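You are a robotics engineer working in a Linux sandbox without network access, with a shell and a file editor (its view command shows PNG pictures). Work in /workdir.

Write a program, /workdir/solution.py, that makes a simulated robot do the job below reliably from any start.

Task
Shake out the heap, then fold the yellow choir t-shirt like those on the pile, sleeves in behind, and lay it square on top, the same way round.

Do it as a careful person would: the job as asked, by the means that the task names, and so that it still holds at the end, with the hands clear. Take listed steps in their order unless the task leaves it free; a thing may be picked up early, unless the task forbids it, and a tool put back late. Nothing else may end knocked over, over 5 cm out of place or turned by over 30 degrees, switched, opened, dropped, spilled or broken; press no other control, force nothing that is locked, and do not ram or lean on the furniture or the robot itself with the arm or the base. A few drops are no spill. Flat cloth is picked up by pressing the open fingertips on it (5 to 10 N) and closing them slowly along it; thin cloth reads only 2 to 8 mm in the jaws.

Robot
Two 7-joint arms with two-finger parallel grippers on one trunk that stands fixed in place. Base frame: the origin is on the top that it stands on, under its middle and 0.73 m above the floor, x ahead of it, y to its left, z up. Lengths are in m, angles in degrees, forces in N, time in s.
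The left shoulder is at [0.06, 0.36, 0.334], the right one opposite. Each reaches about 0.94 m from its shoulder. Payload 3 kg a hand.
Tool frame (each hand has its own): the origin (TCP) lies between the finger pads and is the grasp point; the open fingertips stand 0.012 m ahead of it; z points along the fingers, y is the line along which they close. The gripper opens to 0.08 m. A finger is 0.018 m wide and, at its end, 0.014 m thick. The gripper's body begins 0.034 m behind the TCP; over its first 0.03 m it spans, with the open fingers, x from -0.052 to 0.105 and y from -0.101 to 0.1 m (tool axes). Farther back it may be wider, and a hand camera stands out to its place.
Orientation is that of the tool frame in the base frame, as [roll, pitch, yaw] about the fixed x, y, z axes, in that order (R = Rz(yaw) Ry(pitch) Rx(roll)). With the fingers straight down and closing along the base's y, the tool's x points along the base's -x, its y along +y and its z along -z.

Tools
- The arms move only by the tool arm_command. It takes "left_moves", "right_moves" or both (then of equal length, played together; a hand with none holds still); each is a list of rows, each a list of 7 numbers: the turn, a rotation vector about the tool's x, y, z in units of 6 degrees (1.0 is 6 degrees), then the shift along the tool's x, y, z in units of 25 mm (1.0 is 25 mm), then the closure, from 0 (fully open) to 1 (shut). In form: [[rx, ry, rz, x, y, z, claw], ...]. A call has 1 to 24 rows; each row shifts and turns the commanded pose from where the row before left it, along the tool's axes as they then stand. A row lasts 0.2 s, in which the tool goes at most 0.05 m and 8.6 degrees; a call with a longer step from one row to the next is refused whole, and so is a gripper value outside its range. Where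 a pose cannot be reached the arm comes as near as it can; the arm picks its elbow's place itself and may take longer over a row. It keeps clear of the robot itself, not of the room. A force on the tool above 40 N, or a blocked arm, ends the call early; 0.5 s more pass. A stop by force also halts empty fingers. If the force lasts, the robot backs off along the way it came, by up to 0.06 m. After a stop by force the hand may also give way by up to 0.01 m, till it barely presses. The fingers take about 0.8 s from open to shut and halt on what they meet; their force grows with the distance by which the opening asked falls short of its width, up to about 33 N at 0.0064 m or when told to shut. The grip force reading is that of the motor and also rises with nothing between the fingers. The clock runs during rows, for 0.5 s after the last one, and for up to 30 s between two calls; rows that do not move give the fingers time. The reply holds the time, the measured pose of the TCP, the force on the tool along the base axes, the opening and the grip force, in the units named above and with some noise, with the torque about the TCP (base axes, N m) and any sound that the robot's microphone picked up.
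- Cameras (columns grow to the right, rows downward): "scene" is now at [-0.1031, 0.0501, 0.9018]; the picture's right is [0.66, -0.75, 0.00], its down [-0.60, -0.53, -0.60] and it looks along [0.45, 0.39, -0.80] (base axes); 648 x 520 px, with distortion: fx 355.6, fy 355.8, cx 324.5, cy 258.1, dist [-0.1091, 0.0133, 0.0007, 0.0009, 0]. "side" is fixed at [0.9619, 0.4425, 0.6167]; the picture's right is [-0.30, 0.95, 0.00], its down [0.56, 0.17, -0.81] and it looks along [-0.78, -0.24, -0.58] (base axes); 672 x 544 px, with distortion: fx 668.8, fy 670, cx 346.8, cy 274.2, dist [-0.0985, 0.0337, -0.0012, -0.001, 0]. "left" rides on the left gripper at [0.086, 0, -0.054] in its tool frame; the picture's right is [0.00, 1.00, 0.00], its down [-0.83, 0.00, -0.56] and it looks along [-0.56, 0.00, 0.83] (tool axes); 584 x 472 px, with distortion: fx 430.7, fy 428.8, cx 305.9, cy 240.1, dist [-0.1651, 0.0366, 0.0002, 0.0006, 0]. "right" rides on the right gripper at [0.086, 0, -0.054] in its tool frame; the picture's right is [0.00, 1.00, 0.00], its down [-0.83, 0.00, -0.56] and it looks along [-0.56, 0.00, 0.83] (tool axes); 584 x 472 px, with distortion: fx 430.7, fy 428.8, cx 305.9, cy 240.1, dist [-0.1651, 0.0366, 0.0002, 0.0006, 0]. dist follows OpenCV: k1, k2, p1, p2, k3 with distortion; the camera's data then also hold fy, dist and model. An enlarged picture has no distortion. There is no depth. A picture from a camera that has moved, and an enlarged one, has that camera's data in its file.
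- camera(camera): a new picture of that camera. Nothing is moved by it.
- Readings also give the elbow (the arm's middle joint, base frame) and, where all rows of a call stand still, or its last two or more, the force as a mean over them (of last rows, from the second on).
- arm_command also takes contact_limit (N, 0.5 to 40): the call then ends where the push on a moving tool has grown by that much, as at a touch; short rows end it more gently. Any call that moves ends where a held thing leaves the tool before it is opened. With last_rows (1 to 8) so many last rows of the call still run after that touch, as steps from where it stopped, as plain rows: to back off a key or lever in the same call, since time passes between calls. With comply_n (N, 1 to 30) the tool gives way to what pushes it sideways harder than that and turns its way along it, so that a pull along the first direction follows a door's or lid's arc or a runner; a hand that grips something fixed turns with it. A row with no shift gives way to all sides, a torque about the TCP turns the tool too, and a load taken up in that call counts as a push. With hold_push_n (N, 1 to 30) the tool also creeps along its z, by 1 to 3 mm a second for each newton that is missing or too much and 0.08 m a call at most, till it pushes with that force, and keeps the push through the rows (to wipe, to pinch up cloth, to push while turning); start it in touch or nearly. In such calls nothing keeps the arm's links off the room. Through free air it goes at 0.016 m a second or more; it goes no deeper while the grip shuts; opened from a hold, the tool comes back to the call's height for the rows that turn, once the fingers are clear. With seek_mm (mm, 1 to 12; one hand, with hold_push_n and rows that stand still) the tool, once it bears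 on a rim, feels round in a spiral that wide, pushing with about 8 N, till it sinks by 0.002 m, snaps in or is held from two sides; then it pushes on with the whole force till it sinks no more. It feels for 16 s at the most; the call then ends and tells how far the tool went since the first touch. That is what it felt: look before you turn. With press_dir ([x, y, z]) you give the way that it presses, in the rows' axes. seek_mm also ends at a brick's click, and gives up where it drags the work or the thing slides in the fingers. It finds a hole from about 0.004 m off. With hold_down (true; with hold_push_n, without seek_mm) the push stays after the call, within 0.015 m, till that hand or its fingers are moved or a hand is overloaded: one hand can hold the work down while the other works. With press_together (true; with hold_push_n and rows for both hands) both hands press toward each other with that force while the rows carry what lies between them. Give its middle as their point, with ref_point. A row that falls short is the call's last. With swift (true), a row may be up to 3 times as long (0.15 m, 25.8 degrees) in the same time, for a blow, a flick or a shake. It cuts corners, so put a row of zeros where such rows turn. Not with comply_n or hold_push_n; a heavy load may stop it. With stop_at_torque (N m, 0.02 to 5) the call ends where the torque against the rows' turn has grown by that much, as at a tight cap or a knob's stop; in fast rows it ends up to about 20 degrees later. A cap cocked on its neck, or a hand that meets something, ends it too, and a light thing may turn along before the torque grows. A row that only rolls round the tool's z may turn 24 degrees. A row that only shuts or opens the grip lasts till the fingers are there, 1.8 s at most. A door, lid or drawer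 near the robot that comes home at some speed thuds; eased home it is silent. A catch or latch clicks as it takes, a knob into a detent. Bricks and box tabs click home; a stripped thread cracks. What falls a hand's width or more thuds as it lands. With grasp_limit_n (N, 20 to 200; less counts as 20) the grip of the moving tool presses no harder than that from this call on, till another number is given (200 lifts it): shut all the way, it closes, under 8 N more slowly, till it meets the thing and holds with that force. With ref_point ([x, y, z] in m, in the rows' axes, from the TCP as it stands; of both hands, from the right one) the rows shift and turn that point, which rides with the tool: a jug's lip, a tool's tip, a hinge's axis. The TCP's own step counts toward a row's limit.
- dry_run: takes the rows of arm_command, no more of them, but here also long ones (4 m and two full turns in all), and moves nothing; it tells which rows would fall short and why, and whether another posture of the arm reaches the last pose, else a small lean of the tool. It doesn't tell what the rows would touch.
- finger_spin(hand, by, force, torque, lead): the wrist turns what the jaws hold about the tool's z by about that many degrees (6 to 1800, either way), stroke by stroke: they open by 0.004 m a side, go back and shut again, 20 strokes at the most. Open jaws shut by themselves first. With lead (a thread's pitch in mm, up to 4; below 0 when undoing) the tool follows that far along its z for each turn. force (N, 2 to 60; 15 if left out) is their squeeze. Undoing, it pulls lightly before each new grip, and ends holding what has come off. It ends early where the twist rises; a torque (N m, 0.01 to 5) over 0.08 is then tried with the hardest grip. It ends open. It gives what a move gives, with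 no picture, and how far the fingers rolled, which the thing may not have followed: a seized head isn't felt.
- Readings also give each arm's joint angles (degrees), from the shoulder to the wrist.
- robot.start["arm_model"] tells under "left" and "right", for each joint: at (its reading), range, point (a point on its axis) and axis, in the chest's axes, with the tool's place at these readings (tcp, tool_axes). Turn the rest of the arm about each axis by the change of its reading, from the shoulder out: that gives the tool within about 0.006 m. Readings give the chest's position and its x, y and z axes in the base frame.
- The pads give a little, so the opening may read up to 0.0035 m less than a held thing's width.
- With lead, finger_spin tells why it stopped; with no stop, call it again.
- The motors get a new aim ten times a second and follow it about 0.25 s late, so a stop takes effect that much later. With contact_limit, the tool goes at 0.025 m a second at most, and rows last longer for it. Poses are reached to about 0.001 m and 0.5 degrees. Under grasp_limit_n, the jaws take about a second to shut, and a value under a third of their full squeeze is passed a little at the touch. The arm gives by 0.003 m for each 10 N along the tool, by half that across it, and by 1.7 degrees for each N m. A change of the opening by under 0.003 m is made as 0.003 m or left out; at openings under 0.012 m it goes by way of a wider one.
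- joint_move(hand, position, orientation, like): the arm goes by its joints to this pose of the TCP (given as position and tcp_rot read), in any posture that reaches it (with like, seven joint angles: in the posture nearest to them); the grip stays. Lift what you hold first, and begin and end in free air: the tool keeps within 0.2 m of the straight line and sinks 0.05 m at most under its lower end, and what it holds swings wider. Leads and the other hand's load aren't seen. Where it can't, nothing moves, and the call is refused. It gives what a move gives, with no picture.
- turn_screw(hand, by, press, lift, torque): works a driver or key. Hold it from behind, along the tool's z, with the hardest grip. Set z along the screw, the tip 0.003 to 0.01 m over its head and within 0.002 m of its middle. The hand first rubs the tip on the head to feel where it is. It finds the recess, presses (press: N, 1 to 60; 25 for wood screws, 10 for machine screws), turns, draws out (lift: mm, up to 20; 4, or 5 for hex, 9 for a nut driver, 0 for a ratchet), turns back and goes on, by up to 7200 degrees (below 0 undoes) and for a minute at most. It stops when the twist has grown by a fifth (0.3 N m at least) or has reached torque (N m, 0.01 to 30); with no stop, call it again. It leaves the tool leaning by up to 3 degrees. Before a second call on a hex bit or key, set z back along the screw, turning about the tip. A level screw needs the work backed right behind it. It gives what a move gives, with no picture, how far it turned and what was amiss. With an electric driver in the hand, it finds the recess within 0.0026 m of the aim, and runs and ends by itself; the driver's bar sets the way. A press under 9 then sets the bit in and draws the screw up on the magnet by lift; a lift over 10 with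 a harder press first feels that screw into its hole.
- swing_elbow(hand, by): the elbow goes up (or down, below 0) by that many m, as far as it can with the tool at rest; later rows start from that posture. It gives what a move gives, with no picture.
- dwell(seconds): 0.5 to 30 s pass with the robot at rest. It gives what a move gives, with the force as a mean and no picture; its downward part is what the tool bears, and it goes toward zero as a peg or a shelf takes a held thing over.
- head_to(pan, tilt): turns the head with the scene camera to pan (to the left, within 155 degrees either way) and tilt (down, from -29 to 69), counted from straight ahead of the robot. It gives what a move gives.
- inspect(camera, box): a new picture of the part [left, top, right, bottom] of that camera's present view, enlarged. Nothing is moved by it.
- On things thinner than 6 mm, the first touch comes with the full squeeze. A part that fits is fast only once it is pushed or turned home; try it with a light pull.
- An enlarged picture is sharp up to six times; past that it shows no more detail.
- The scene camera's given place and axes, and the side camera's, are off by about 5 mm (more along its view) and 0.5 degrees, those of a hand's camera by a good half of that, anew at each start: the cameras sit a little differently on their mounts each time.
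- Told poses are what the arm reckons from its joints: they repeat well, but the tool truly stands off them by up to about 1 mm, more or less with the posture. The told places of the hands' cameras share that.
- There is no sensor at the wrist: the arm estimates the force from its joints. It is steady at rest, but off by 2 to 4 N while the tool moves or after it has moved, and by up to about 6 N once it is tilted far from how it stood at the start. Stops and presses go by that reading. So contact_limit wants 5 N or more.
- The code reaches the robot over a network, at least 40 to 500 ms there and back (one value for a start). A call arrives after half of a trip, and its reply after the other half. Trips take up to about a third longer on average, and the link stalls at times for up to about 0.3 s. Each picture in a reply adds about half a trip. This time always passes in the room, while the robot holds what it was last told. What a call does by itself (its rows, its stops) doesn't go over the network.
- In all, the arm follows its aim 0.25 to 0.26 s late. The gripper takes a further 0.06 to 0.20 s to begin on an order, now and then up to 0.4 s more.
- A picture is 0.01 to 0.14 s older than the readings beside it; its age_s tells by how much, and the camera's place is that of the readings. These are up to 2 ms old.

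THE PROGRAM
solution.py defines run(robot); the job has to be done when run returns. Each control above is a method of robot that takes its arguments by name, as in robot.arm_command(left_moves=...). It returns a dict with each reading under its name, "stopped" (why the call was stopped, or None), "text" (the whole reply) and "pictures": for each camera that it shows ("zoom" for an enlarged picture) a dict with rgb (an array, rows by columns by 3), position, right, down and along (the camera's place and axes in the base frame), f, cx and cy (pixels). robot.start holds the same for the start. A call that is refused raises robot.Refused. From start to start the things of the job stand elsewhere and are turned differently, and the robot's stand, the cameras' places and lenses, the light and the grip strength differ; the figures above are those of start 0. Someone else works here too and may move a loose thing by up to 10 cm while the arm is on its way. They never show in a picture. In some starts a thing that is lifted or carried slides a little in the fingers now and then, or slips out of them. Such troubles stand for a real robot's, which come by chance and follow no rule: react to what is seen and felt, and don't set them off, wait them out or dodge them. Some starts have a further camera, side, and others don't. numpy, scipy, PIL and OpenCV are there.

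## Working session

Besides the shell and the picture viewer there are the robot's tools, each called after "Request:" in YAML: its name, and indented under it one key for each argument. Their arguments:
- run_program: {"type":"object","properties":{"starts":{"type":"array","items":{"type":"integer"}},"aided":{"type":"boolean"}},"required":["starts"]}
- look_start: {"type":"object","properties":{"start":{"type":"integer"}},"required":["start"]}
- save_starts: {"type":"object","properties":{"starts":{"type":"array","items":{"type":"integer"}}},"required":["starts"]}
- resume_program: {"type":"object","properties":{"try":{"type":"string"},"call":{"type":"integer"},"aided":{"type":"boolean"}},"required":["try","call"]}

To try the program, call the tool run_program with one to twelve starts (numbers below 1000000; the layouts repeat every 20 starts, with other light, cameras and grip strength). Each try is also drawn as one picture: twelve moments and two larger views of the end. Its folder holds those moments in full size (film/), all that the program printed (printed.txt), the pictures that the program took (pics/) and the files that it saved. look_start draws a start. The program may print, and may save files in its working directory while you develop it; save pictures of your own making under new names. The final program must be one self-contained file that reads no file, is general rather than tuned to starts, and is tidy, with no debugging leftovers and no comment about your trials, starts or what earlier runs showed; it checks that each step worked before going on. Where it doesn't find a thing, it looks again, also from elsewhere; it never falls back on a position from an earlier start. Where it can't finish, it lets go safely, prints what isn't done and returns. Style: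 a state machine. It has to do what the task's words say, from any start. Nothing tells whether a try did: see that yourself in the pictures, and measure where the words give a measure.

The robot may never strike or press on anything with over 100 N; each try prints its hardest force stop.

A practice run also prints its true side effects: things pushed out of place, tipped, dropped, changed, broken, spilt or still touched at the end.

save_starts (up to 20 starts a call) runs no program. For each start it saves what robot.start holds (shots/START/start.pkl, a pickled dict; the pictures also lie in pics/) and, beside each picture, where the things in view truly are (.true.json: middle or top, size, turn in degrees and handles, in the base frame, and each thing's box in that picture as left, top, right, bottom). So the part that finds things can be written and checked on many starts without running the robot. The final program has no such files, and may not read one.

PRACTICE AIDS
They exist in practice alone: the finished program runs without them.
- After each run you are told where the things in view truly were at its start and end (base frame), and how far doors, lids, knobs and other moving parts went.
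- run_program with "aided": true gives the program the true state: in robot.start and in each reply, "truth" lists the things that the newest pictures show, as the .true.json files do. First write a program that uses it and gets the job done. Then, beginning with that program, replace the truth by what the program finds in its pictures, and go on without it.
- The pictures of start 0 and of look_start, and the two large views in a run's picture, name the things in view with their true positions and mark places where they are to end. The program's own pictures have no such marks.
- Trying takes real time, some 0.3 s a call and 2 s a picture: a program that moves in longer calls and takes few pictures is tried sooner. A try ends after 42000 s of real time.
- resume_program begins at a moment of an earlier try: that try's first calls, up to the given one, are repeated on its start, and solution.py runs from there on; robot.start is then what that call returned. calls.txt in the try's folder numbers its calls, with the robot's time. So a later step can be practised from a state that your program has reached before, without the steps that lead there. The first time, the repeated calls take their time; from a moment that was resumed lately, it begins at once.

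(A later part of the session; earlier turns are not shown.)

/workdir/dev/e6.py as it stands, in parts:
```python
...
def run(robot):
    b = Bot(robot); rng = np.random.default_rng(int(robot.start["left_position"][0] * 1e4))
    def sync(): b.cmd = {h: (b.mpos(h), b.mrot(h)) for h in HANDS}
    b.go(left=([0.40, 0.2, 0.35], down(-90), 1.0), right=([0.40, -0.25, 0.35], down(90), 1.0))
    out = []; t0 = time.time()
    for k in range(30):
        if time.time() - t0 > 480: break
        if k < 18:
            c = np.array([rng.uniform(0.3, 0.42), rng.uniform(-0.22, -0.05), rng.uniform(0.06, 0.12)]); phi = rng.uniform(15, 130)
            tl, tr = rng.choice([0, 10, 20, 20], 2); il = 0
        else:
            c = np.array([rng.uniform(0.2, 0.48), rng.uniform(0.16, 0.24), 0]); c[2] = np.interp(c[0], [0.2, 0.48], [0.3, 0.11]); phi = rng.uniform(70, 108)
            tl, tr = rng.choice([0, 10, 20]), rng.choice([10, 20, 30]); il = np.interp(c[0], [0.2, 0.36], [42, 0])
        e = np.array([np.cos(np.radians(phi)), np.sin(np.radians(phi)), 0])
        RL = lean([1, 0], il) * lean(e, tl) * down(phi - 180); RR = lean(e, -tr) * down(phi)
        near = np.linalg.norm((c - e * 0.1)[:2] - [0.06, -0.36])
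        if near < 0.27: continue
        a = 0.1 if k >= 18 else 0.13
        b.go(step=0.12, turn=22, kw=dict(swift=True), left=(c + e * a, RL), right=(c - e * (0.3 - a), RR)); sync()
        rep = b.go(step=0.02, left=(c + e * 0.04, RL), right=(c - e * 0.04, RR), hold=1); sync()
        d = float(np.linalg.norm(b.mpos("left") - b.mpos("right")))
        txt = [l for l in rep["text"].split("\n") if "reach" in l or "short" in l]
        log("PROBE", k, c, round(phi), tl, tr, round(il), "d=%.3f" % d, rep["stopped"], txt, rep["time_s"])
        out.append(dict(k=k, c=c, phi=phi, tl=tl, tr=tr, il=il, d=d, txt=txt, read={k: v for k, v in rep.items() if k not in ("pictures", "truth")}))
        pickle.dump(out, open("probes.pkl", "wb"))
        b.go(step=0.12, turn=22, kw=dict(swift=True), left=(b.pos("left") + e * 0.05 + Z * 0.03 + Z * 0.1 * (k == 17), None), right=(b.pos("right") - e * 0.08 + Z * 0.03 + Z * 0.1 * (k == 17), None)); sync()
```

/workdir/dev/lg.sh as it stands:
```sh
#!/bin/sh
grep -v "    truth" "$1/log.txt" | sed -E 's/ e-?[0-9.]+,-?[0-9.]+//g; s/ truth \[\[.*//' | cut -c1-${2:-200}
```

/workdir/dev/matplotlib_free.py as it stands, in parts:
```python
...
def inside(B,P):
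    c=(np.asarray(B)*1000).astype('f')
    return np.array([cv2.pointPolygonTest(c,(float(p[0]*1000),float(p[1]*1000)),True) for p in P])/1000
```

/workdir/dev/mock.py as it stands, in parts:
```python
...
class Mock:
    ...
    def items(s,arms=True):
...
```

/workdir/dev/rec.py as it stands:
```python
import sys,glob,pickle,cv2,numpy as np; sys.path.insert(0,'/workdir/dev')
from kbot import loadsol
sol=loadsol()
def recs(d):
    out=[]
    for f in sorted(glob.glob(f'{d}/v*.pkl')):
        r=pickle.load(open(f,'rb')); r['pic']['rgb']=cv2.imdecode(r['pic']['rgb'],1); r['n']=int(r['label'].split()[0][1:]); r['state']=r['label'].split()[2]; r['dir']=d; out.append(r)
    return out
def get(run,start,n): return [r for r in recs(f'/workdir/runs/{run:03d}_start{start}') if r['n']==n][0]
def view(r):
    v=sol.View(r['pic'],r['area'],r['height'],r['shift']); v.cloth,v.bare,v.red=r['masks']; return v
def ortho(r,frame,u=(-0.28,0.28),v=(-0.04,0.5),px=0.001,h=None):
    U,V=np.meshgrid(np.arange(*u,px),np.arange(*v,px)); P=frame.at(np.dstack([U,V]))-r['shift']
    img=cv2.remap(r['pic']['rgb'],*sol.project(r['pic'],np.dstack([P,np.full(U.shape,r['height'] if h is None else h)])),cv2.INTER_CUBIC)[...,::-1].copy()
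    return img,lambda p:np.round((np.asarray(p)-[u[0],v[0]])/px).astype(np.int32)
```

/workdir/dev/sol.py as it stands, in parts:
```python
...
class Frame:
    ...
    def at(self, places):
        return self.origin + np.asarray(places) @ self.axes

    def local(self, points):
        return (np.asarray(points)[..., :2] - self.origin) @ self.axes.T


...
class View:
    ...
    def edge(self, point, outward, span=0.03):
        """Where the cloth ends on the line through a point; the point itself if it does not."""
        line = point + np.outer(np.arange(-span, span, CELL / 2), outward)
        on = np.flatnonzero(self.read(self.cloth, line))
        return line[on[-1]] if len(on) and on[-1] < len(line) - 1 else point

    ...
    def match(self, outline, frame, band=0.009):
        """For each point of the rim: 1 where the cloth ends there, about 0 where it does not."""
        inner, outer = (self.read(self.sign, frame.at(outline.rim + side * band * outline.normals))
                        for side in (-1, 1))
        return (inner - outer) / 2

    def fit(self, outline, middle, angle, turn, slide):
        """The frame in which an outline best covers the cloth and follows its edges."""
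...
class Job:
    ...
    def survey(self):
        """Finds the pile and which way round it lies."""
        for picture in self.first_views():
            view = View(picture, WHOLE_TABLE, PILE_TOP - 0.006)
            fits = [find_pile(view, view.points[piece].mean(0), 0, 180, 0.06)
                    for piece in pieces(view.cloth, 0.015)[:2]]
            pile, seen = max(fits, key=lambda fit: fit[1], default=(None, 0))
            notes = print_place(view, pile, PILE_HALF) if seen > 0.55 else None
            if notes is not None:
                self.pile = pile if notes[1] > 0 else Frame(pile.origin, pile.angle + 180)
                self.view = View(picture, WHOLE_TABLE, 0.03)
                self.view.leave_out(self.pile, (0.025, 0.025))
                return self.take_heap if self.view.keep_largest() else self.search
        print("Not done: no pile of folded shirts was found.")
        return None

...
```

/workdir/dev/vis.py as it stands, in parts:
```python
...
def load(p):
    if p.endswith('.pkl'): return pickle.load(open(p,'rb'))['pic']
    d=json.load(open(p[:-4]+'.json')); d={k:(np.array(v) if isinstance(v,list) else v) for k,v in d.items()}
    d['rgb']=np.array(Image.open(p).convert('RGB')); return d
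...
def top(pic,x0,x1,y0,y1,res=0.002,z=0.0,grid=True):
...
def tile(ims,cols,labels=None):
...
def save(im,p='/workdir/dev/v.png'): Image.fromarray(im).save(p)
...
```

View /workdir/dev/v.png

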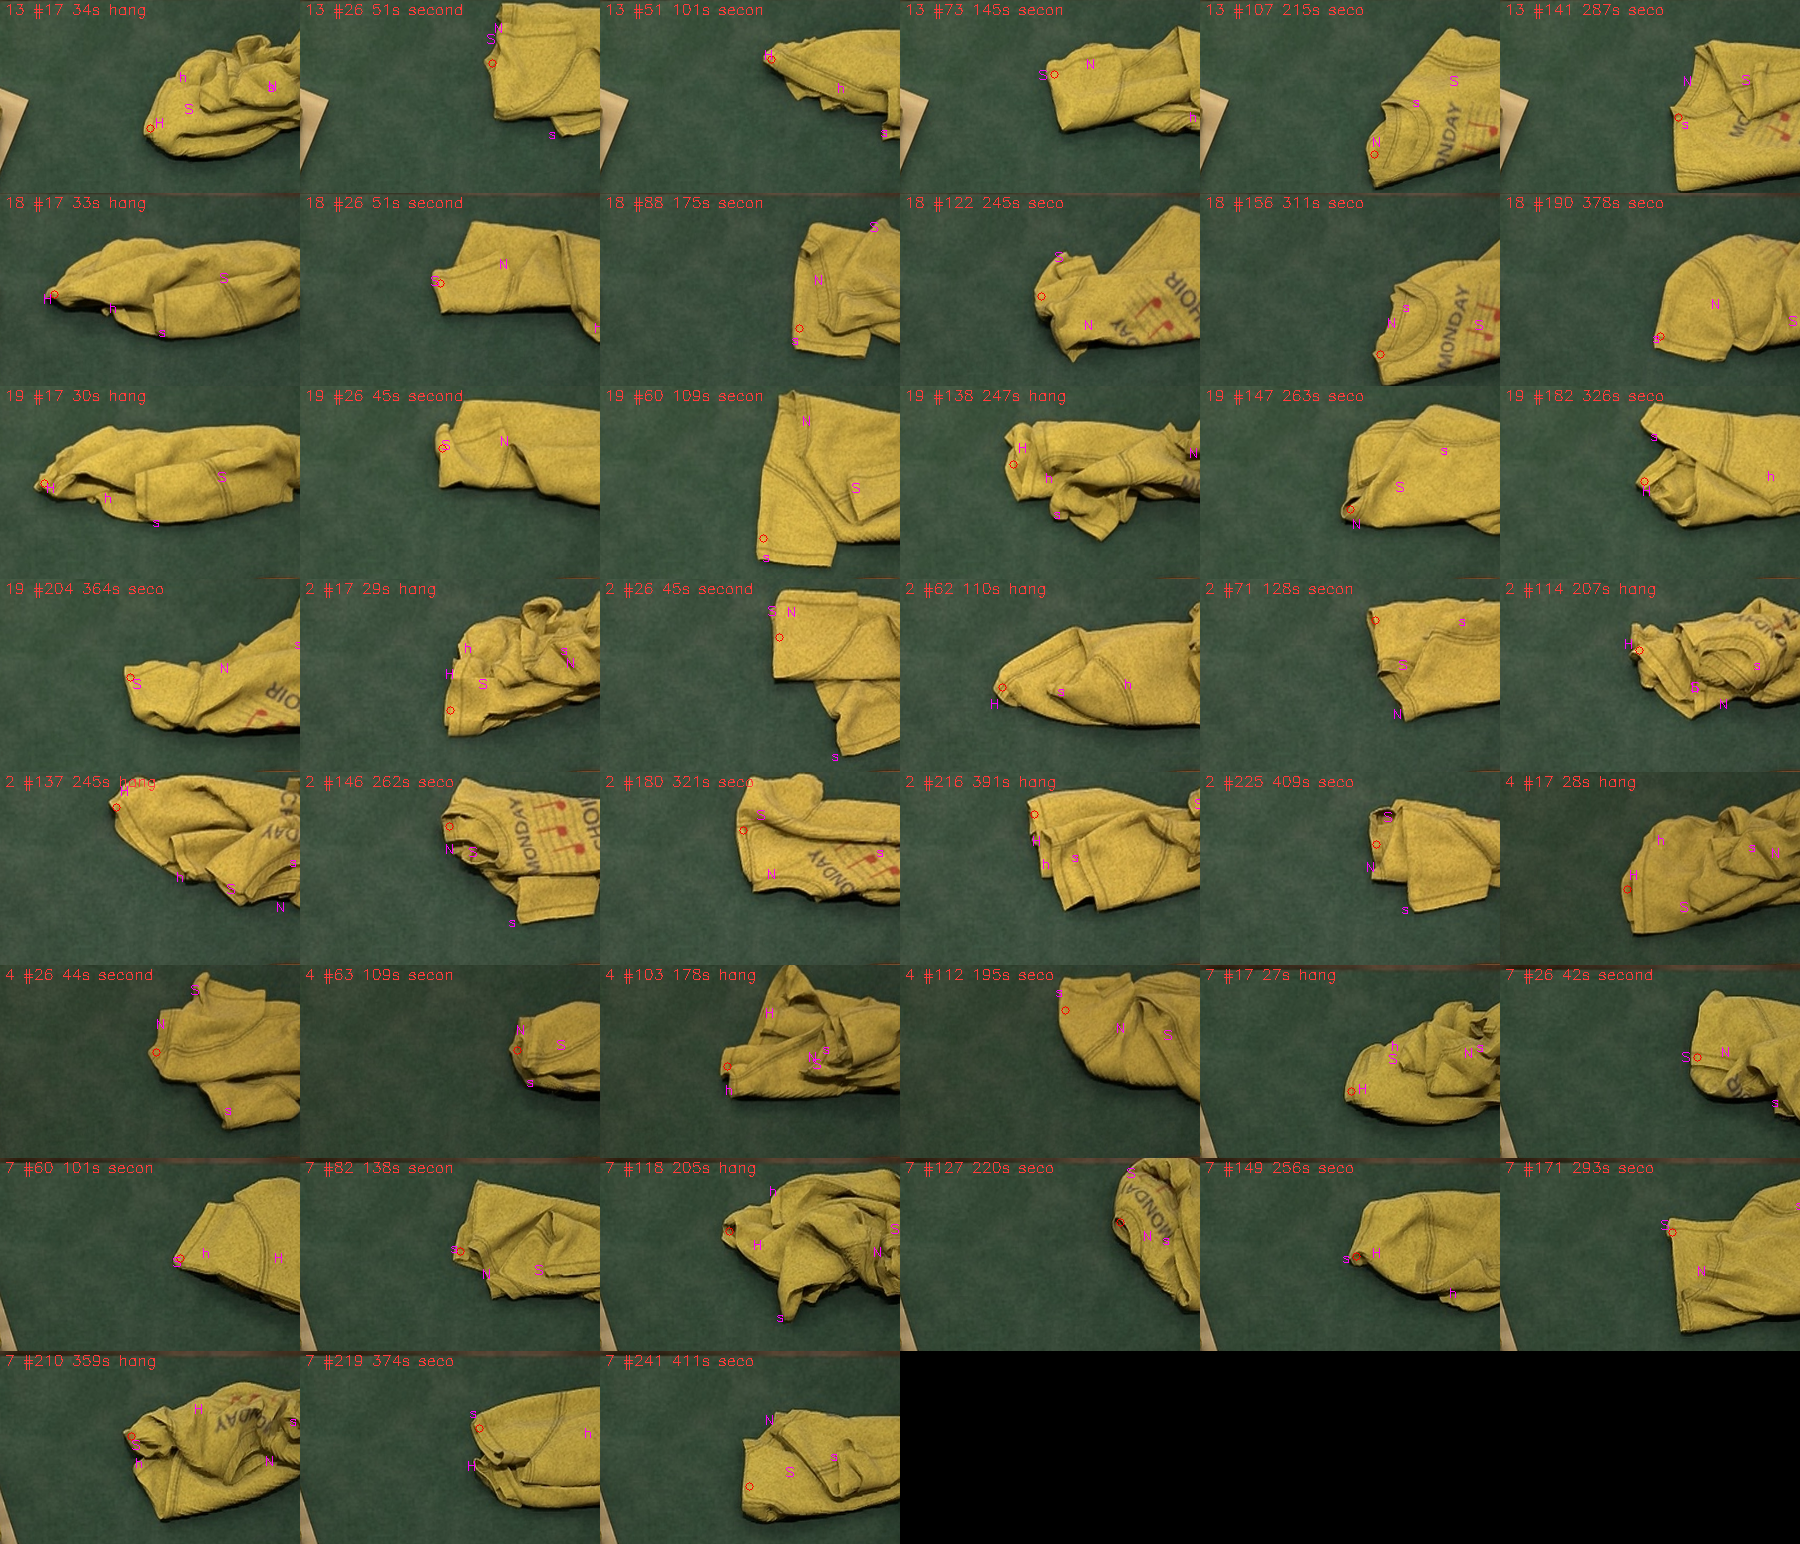

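```bash
cd /workdir; dev/lg.sh runs/018_start4 210 | sed -n '/== halve/,$p'; grep truth runs/018_start4/log.txt | tail -2 | cut -c1-330;  python3 - <<'E'
import sys; sys.path.insert(0,'/workdir/dev')
from rec import *
import cv2
R=recs('/workdir/runs/018_start4'); r=R[-1]; print(r['label'], r['truth'])
a=r['pic']['rgb'][...,::-1]; T=[a]
for f in sorted(glob.glob('runs/018_start4/s0*.jpg')): b=cv2.imread(f); T.append(cv2.resize(b[100:440,130:550],(584,472)))
print(len(T), glob.glob('runs/018_start13/s0*.jpg'))
for s in (4,13):
    f=cv2.imread(f'runs/018_start{s}/film.png'); print(f.shape); T.append(f)
w=max(t.shape[1] for t in T[-2:])
row=np.hstack(T[:-2]); row=np.pad(row,((0,0),(0,max(0,w-row.shape[1])),(0,0)))[:,:w]
cv2.imwrite('dev/v2.png',np.vstack([row]+[t[-int(t.shape[0]*0.42):] for t in T[-2:]]))
E
```

```text
== halve after #150 t=257.8 holding=[]
    pinch left [0.502, -0.174] yaw -171.0
    pinch right [0.24, -0.215] yaw 9.0
  #151 t=260.1 r=6023 a | l6 [0.499, -0.173, 0.108] F[0.1, -0.3, -2.1] g34.9 q3=6 | r6 [0.241, -0.214, 0.111] F[1.8, 0.9, -0.4] g35.3 q3=42
  #152 t=262.9 r=6030 j | r0 [0.241, -0.214, 0.11] F[2.7, 0.1, -1.1] g35.3 q3=1
    offset [-0.004, 0.002] agree 0.991
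    offset [-0.002, 0.0] agree 0.998
  #155 t=265.0 r=6053 a | l4 [0.502, -0.174, 0.019] F[0.5, -1.8, -1.5] g33.6 q3=7 | r4 [0.24, -0.215, 0.019] F[1.0, 0.7, -0.1] g33.2 q3=2
  #156 t=267.4 r=6096 a | l9 [0.5, -0.175, 0.017] F[0.7, 0.4, 7.7] g6.9 q3=7 | r9 [0.24, -0.215, 0.017] F[0.2, -0.2, 11.7] g4.4 q3=2
  #157 t=272.8 r=6229 a | l24 [0.43, 0.028, 0.084] F[0.3, -1.3, -1.2] g2.9 q3=0 | r24 [0.429, -0.237, 0.087] F[0.1, 0.9, -0.2] g4.0 q3=-32
  #158 t=273.8 r=6256 a | l2 [0.491, 0.026, 0.029] F[-0.9, -0.4, -2.8] g2.9 q3=-0 | r2 [0.49, -0.237, 0.028] F[-0.3, 0.1, -0.8] g4.0 q3=-18
  #159 t=274.8 r=6272 a | l2 [0.49, 0.026, 0.029] F[0.8, -0.3, -1.3] g34.9 q3=-0 | r2 [0.49, -0.237, 0.028] F[0.6, -0.3, -1.3] g35.1 q3=-18
== take_fold after #159 t=274.8 holding=[]
  #160 t=275.8 r=6284 a | l2 [0.49, 0.026, 0.169] F[0.9, -1.4, -1.6] g34.9 q3=1 | r2 [0.49, -0.236, 0.17] F[0.8, -0.5, -0.7] g35.1 q3=-36
  #161 t=278.4 r=6289 j | l0 [0.44, 0.27, 0.28] F[0.9, -0.7, -2.1] g34.9 q3=-10
  #162 t=280.8 r=6294 j | r0 [0.419, -0.55, 0.25] F[1.5, -0.3, -2.0] g35.1 q3=-22
  #163 t=283.4 r=6300 j | l0 [0.363, 0.138, 0.3] F[1.5, -1.1, -1.4] g34.9 q3=28
    fit [0.321, 0.184] 6.5 match 0.946
    look True area 0.072 edge 0.536 shift [-0.009, 0.002]
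    fit [0.276, -0.097] 0.0 match 0.804
    seen (-0.08, 0.08, -0.01, 0.03) 0.556
    pinch left [0.493, -0.179] yaw -180.0
    pinch right [0.313, -0.179] yaw 180.0
  #166 t=285.8 r=6307 a | l6 [0.493, -0.179, 0.111] F[0.1, 0.2, -1.1] g55.9 q3=34 | r6 [0.313, -0.179, 0.109] F[1.4, 0.3, 0.2] g50.0 q3=-6
  #167 t=287.0 r=6310 j | l0 [0.493, -0.179, 0.111] F[1.1, 0.5, -2.8] g55.9 q3=20
    offset [-0.004, -0.002] agree 0.975
    offset [0.004, -0.002] agree 0.974
  #170 t=288.6 r=6323 a | l4 [0.493, -0.179, 0.02] F[-0.5, -0.5, -0.3] g55.9 q3=19 | r4 [0.313, -0.179, 0.02] F[1.1, -0.2, 0.8] g50.0 q3=2
  #171 t=291.6 r=6378 a | l12 [0.49, -0.18, 0.017] F[0.3, 0.8, 6.9] g6.5 q3=19 | r12 [0.314, -0.178, 0.017] F[-0.7, 0.1, 6.7] g6.9 q3=2
== stack after #171 t=291.6 holding=['left', 'right']
  #172 t=293.9 r=6425 a | l8 [0.49, -0.18, 0.374] F[1.8, 0.3, -1.0] g6.3 q3=26 | r8 [0.314, -0.177, 0.377] F[0.6, 0.2, -1.8] g6.3 q3=-7
  #173 t=296.5 r=6470 a | l6 [0.437, 0.066, 0.378] F[0.8, -0.1, -1.6] g6.3 q3=19 | r6 [0.258, 0.046, 0.378] F[1.6, 0.1, -0.8] g6.3 q3=13
  #174 t=300.1 r=6715 a | l15 [0.411, 0.293, 0.249] F[-0.9, 0.5, -2.9] g6.1 q3=5 | r15 [0.232, 0.273, 0.249] F[1.1, 0.1, -0.8] g6.1 q3=28
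  #175 t=303.6 r=6868 a | l10 [0.428, 0.132, 0.076] F[-0.7, 0.5, -0.7] g6.3 q3=14 | r10 [0.25, 0.11, 0.076] F[0.6, -0.1, -1.2] g6.1 q3=-1
  #176 t=304.5 r=6901 a | l2 [0.427, 0.132, 0.076] F[-0.1, -0.2, -1.8] g35.1 q3=14 | r2 [0.248, 0.11, 0.075] F[0.9, -0.1, -0.8] g35.1 q3=-2
  #177 t=305.7 r=6948 a | l2 [0.431, 0.117, 0.148] F[0.9, -1.1, -3.2] g35.3 q3=16 | r2 [0.252, 0.095, 0.148] F[0.5, 0.4, -2.3] g35.1 q3=7
== pat after #177 t=305.7 holding=[]
  #179 t=308.5 r=6957 j | l0 [0.44, 0.27, 0.28] F[0.3, -0.7, -1.9] g35.3 q3=-12
  #180 t=311.3 r=6967 j | r0 [0.42, -0.55, 0.25] F[1.7, 0.3, -0.6] g35.1 q3=-23
  #181 t=312.5 r=6975 a | l3 [0.401, 0.263, 0.118] F[-0.5, -1.0, -0.8] g14.3 q3=-12
  #182 t=315.5 r=7061 a | l2 [0.402, 0.261, 0.069] F[-0.7, -0.1, 2.3] g14.3 q3=-9 stopped in row 2 (left hand): the force on the tool changed by as much as was asked; the commanded pose now lies on the row's li
  #183 t=316.4 r=7091 a | l2 [0.399, 0.262, 0.146] F[-0.2, -1.4, -2.8] g35.1 q3=-13
== check after #183 t=316.4 holding=[]
  #185 t=318.5 r=7101 j | l0 [0.36, 0.134, 0.3] F[0.5, -1.0, -2.5] g35.1 q3=28
  #187 t=320.5 r=7108 j | l0 [0.44, 0.27, 0.28] F[-0.5, -1.0, -0.8] g35.1 q3=-12
END done True t 320.5 real 7108.114
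    truth [[0.26, 0.154, 0.058], [0.252, 0.209, 0.049], [0.316, 0.146, 0.049], [0.31, 0.227, 0.056]] [0.217, 0.177, 0.049] centre [0.334, 0.19, 0.062] top 0.102 corners [[0.226, 0.275, 0.057], [0.23, 0.104, 0.072], [0.44, 0.118, 0.064], [0.415, 0.269, 0.069]]
    truth [[0.26, 0.154, 0.058], [0.253, 0.209, 0.049], [0.316, 0.146, 0.049], [0.31, 0.226, 0.057]] [0.218, 0.178, 0.049] centre [0.335, 0.19, 0.061] top 0.089 corners [[0.226, 0.276, 0.057], [0.237, 0.099, 0.065], [0.441, 0.117, 0.064], [0.406, 0.28, 0.056]]
#186 318s check {'name': 'yellow choir t-shirt', 'centre': [0.335, 0.19, 0.061], 'corners': [[0.226, 0.276, 0.057], [0.237, 0.099, 0.065], [0.441, 0.117, 0.064], [0.406, 0.28, 0.056]], 'top_z': 0.089, 'own_corners': [[0.26, 0.154, 0.058], [0.253, 0.209, 0.049], [0.316, 0.146, 0.049], [0.31, 0.226, 0.057]], 'lies_open': 0.28, 'neck': [0.218, 0.178, 0.049]}
3 []
(1000, 1280, 3)
(1000, 1280, 3)
```

View /workdir/dev/v2.png

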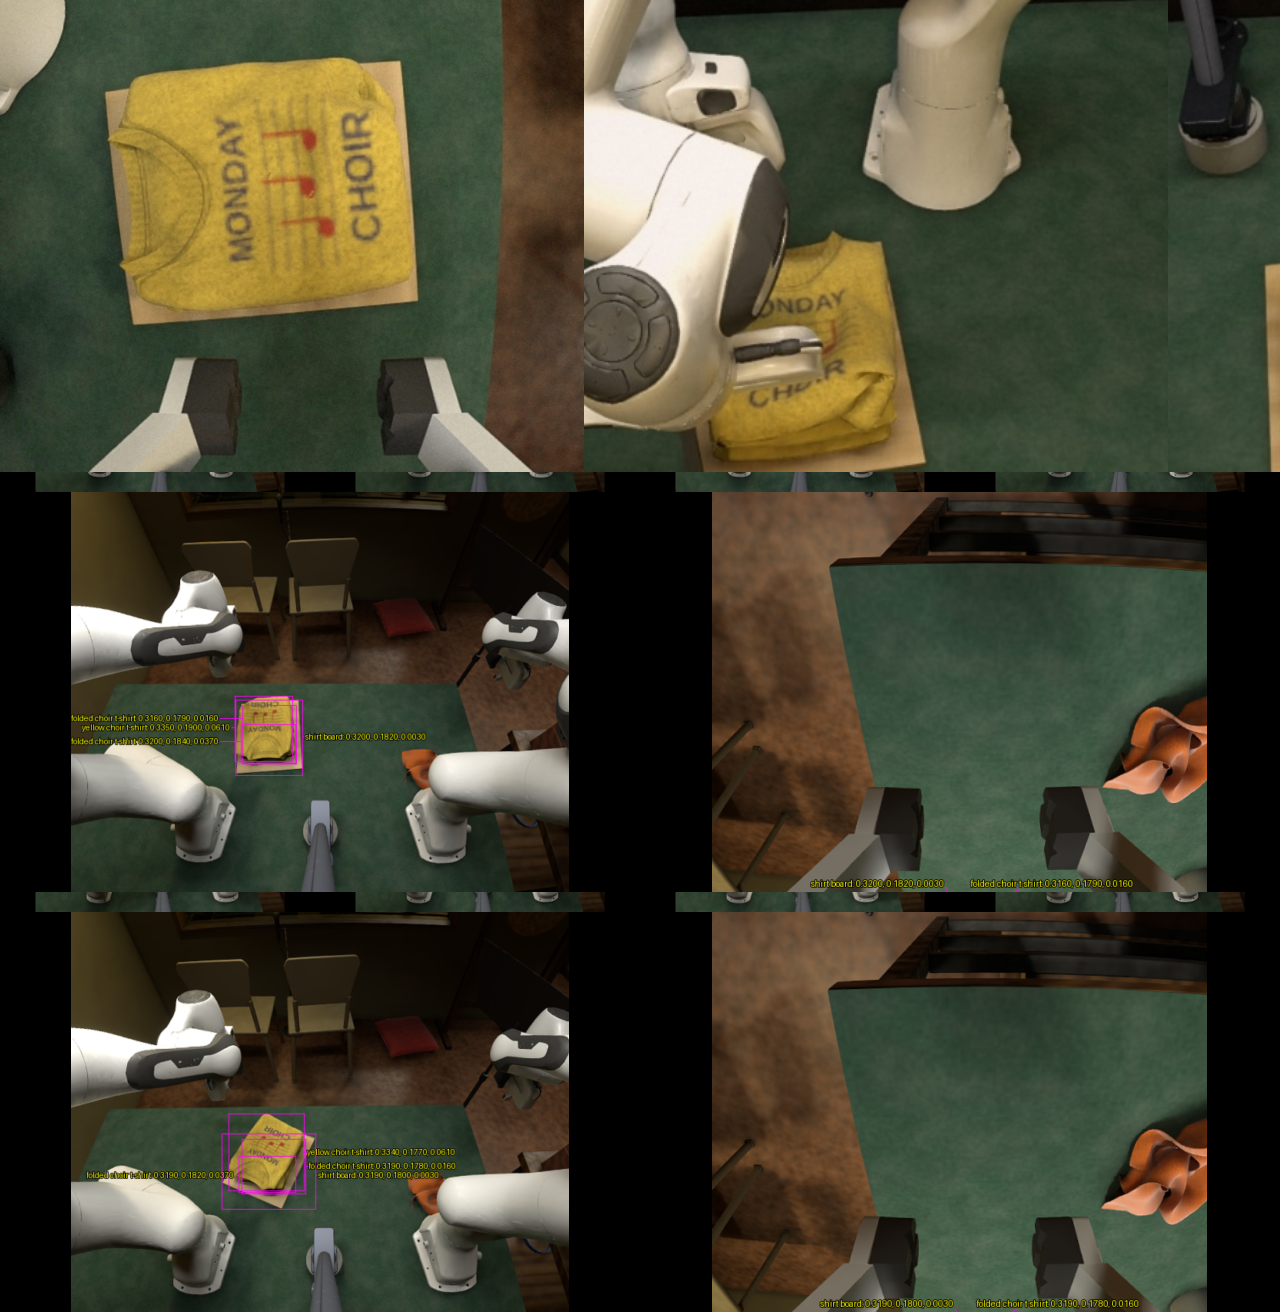

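```bash
cd /workdir; python3 - <<'E'
import sys,json; sys.path.insert(0,'/workdir/dev')
from rec import *
from vis import top,tile,save
ims=[];labs=[];res=0.0008
for d in ['013_start0','013_start1','013_start3','013_start10','018_start2','018_start4','018_start18','018_start19']:
    r=[r for r in recs('runs/'+d) if r['state']=='take_heap'][-1 if 0 else 0]
    C=pickle.load(open(f'runs/{d}/calls.pkl','rb')); g=[c for c in C if c[0]<=8 and 'left_position' in c[3]][-1][3]['left_position']
    im=top(r['pic'],0.27,0.58,0.30,0.66,res=res,z=0.02,grid=False); px=lambda p:(int((0.66-p[1])/res),int((0.58-p[0])/res))
    cv2.circle(im,px(g),6,(255,0,0),2); T=r['truth']
    if T:
        for j,p in enumerate(T['own_corners']+[T['neck']]): cv2.putText(im,'HhSsN'[j],(px(p)[0]-4,px(p)[1]+4),0,0.5,(255,0,255),2)
    ims.append(im); labs.append(d)
save(tile(ims,4,labs))
for s in range(20):
    T=json.load(open(glob.glob(f'shots/{s}/pics/*scene.true.json')[0])); T=T if isinstance(T,list) else T['things']
    t=[t for t in T if t['name'].startswith('yellow')][0]; print(s,t['centre'],t['own_corners'][2][:2],end=' | ')
E
```

```text
0 [0.422, 0.481, 0.03] [0.433, 0.37] | 1 [0.422, 0.481, 0.03] [0.433, 0.37] | 2 [0.428, 0.459, 0.03] [0.417, 0.57] | 3 [0.42, 0.464, 0.033] [0.392, 0.562] | 4 [0.428, 0.459, 0.03] [0.417, 0.571] | 5 [0.428, 0.459, 0.03] [0.417, 0.571] | 6 [0.43, 0.476, 0.033] [0.458, 0.378] | 7 [0.428, 0.459, 0.03] [0.417, 0.571] | 8 [0.42, 0.464, 0.033] [0.392, 0.562] | 9 [0.422, 0.481, 0.03] [0.433, 0.37] | 10 [0.43, 0.476, 0.033] [0.458, 0.378] | 11 [0.422, 0.481, 0.03] [0.433, 0.37] | 12 [0.42, 0.464, 0.033] [0.392, 0.562] | 13 [0.428, 0.459, 0.03] [0.417, 0.57] | 14 [0.43, 0.476, 0.033] [0.458, 0.378] | 15 [0.43, 0.476, 0.033] [0.458, 0.378] | 16 [0.43, 0.476, 0.033] [0.458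, 0.378] | 17 [0.422, 0.481, 0.03] [0.433, 0.37] | 18 [0.422, 0.481, 0.03] [0.433, 0.37] | 19 [0.422, 0.481, 0.03] [0.433, 0.37] | 
```

View /workdir/dev/v.png

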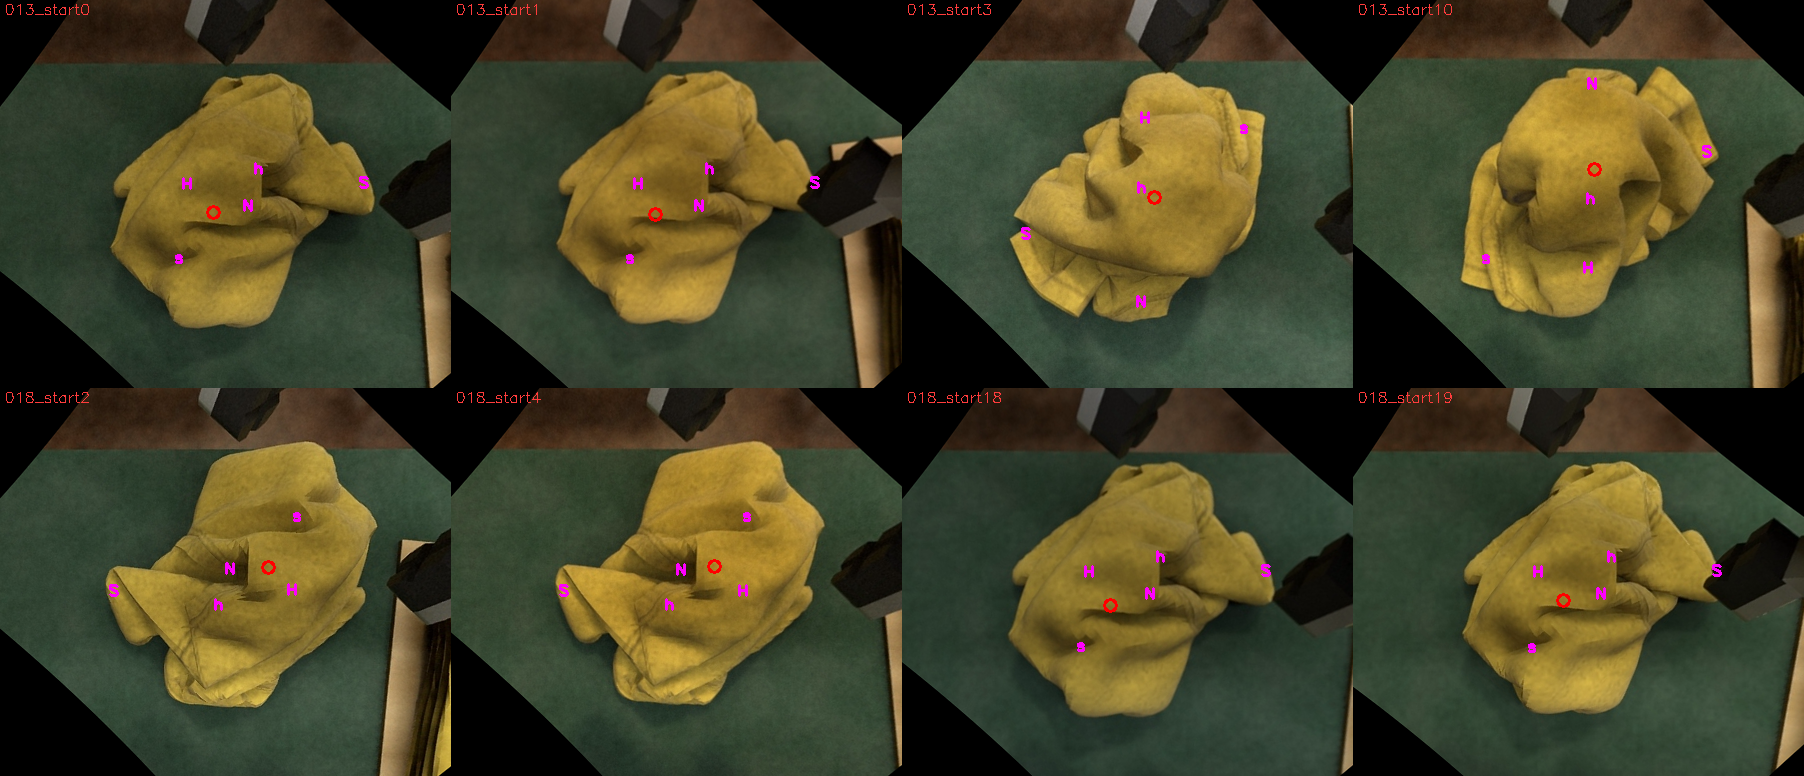

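```bash
cd /workdir; cat > dev/tops.py <<'E'
import sys; sys.path.insert(0,'/workdir/dev')
from rec import *
S=sol
# overlay of the flat shirts in their own frame, anchored on the collar
acc=[]
for run,st,n in [(13,0,63),(13,0,77),(13,3,119),(13,0,49),(18,13,131),(18,13,179),(18,18,50),(18,18,64),(18,18,146),(18,19,84),(18,19,98),(18,19,228),(18,4,150),(18,13,97)]:
    r=get(run,st,n); v=view(r); f=v.fit(S.SHIRT,v.points[v.cloth].mean(0),0,180,0.12)
    e=lambda u,w,d,span=0.045:f.local(v.edge(f.at((u,w)),np.array(d)@f.axes,span))
    top=[e(u,0.01+0.5*max(abs(u)-0.05,0),(0,-1))[1] for u in (-0.11,-0.08,-0.05,-0.025,0,0.025,0.05,0.08,0.11)]
    hem=[e(u,0.435,(0,1))[1] for u in (-0.1,0,0.1)]
    side=[e(s*0.15,w,(s,0))[0] for w in (0.23,0.35) for s in (-1,1)]
    t0=np.mean(top[3:6])-0.014
    print(run,st,n,'off %3.0f'%(t0*1000),'top',np.round((np.array(top)-t0)*1000).astype(int),'hem',np.round((np.array(hem)-t0)*1000).astype(int),'side',np.round(np.array(side)*1000).astype(int),'red',np.round((f.local(v.points[v.red]).mean(0)-(0,t0))*1000).astype(int),v.red.sum(),'area %.3f'%v.area)
E
python3 dev/tops.py
```

```text
13 0 63 off  -1 top [31 21  3 12 15 14  5 18 31] hem [444 442 444] side [-161  164 -136  155] red [  6 154] 233 area 0.138
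13 0 77 off  -1 top [32 20  2 13 17 12  2 20 32] hem [446 444 444] side [-158  130 -136  131] red [  7 152] 247 area 0.129
13 3 119 off   1 top [35 19  4 12 16 14  5 23 34] hem [441 441 442] side [-158  135 -145  148] red [ -1 155] 220 area 0.130
13 0 49 off  20 top [37 19 26 22 14  6 13 19 26] hem [422 423 421] side [-125  163 -118  159] red [  6 154] 154 area 0.118
18 13 131 off   5 top [23 13  9 15 16 10 12 23 33] hem [435 436 436] side [-162  157 -114  157] red [ -5 151] 237 area 0.123
18 13 179 off   3 top [24 13  1 12 16 14  2 17 28] hem [442 441 437] side [-156  143 -133  160] red [  4 150] 250 area 0.133
18 18 50 off   1 top [29 18  3 14 16 13  2 17 28] hem [434 425 427] side [-136  159 -118  156] red [ -6 172] 257 area 0.119
18 18 64 off   2 top [37 27 18  5 16 21 22 15 33] hem [436 439 440] side [-136  158 -106  153] red [ 31 154] 236 area 0.126
18 18 146 off  11 top [38 21 23 20 10 12 19 27 34] hem [433 429 429] side [-157  152 -109  158] red [-16 163] 215 area 0.123
18 19 84 off  -2 top [38 24  7 14 15 12  5 23 37] hem [443 438 434] side [-157  142 -150  155] red [  1 156] 223 area 0.124
18 19 98 off   5 top [35 25 12  8 16 17 15 18 34] hem [438 437 434] side [-158  147 -137  159] red [  9 158] 243 area 0.133
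18 19 228 off   2 top [33 20  9 15 16 10  6 21 32] hem [433 430 438] side [-127  157 -150  156] red [  5 162] 196 area 0.120
18 4 150 off  -1 top [46 34 25 13 15 15 13 21 34] hem [437 439 447] side [-139  148 -125  157] red [  8 176] 241 area 0.130
18 13 97 off  11 top [41 18 22 22 17  3 11 18 28] hem [449 431 432] side [-113  161 -150  156] red [  8 174] 139 area 0.117
```

```bash
cd /workdir; cat > dev/tops2.py <<'E'
import sys; sys.path.insert(0,'/workdir/dev')
from rec import *
import copy
S=sol
def part(keep):
    o=copy.copy(S.SHIRT); k=keep(*o.rim.T); o.rim,o.normals=o.rim[k],o.normals[k]; o.inside=o.inside[o.inside[:,1]<0.2]; o.middle=np.array([0,0.05]); return o
VAR={'top':(part(lambda u,v:v<0.112),0),'top10':(part(lambda u,v:v<0.112),10),'up':(part(lambda u,v:v<0.2),10)}
L=[(13,0,63),(13,0,77),(13,0,110),(13,3,119),(13,0,49),(18,13,131),(18,13,165),(18,13,179),(18,18,50),(18,18,64),(18,18,78),(18,18,112),(18,18,146),(18,19,84),(18,19,98),(18,19,112),(18,19,228),(18,4,136),(18,4,150),(18,13,97),(18,19,50)]
for run,st,n in L:
    r=get(run,st,n); v=view(r); f=v.fit(S.SHIRT,v.points[v.cloth].mean(0),0,180,0.12); red=lambda f:np.round(f.local(v.points[v.red]).mean(0)*1000).astype(int)
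    out=f'{run} {st:2d} {n:3d} full {red(f)} {f.angle:.0f}'
    for k,(o,t) in VAR.items():
        g=v.fit(o,f.at(o.middle),f.angle,t,0.03); out+=f' | {k} {red(g)} {g.angle:.0f} m{v.match(o,g,0.012)[np.abs(o.rim[:,0])<0.125].mean():.2f}'
    print(out)
E
python3 dev/tops2.py
```

```text
13  0  63 full [  6 152] -74 | top [  2 154] -72 m1.00 | top10 [  2 154] -72 m1.00 | up [  1 154] -72 m1.00
13  0  77 full [  7 151] -82 | top [  7 152] -83 m1.00 | top10 [  7 152] -83 m1.00 | up [ 10 151] -82 m1.00
13  0 110 full [  1 159] -70 | top [  5 154] -70 m1.00 | top10 [  3 154] -72 m1.00 | up [  1 153] -72 m1.00
13  3 119 full [ -1 156] -76 | top [  3 154] -78 m1.00 | top10 [  3 154] -78 m1.00 | up [ -2 155] -78 m1.00
13  0  49 full [  6 174] -85 | top [-10 159] -82 m0.61 | top10 [  9 152] -74 m1.00 | up [  9 152] -74 m1.00
18 13 131 full [ -5 156] -70 | top [  6 150] -68 m1.00 | top10 [  6 150] -68 m1.00 | up [  0 151] -68 m1.00
18 13 165 full [  1 151] -77 | top [  8 151] -79 m1.00 | top10 [  8 151] -79 m1.00 | up [  8 151] -79 m1.00
18 13 179 full [  4 153] -80 | top [ 11 151] -82 m1.00 | top10 [ 11 151] -82 m1.00 | up [  4 153] -82 m1.00
18 18  50 full [ -6 173] -88 | top [ -9 173] -86 m1.00 | top10 [ -9 173] -86 m1.00 | up [ -7 173] -86 m1.00
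18 18  64 full [ 31 156] -79 | top [ 12 149] -82 m1.00 | top10 [ 11 148] -84 m1.00 | up [  6 150] -83 m1.00
18 18  78 full [  8 157] -82 | top [ 28 150] -82 m0.91 | top10 [ 16 148] -86 m0.95 | up [ 14 148] -86 m0.95
18 18 112 full [  0 170] -75 | top [ 18 155] -76 m0.88 | top10 [  5 152] -81 m1.00 | up [  2 151] -80 m1.00
18 18 146 full [-16 174] -91 | top [-17 161] -88 m0.79 | top10 [ -2 157] -82 m1.00 | up [ -3 157] -81 m1.00
18 19  84 full [  1 154] -83 | top [  1 152] -83 m1.00 | top10 [  1 152] -83 m1.00 | up [  1 152] -83 m1.00
18 19  98 full [  9 163] -76 | top [ 15 158] -78 m0.91 | top10 [  7 156] -80 m1.00 | up [  7 156] -79 m1.00
18 19 112 full [  4 158] -80 | top [  4 150] -84 m1.00 | top10 [  5 150] -85 m1.00 | up [  6 150] -84 m1.00
18 19 228 full [  5 163] -84 | top [  2 160] -82 m1.00 | top10 [  2 160] -82 m1.00 | up [  3 160] -81 m1.00
18  4 136 full [ 16 167] -78 | top [ 10 158] -74 m0.93 | top10 [ 16 159] -72 m0.89 | up [ 10 157] -76 m0.91
18  4 150 full [  8 175] -81 | top [ -3 171] -82 m0.95 | top10 [  8 172] -78 m0.82 | up [  0 172] -80 m0.84
18 13  97 full [  8 185] -85 | top [ -1 173] -81 m0.93 | top10 [  2 170] -76 m0.98 | up [  8 170] -74 m0.93
18 19  50 full [ 16 182] -77 | top [-14 153] -73 m0.71 | top10 [  5 150] -66 m1.00 | up [  5 150] -66 m1.00
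```

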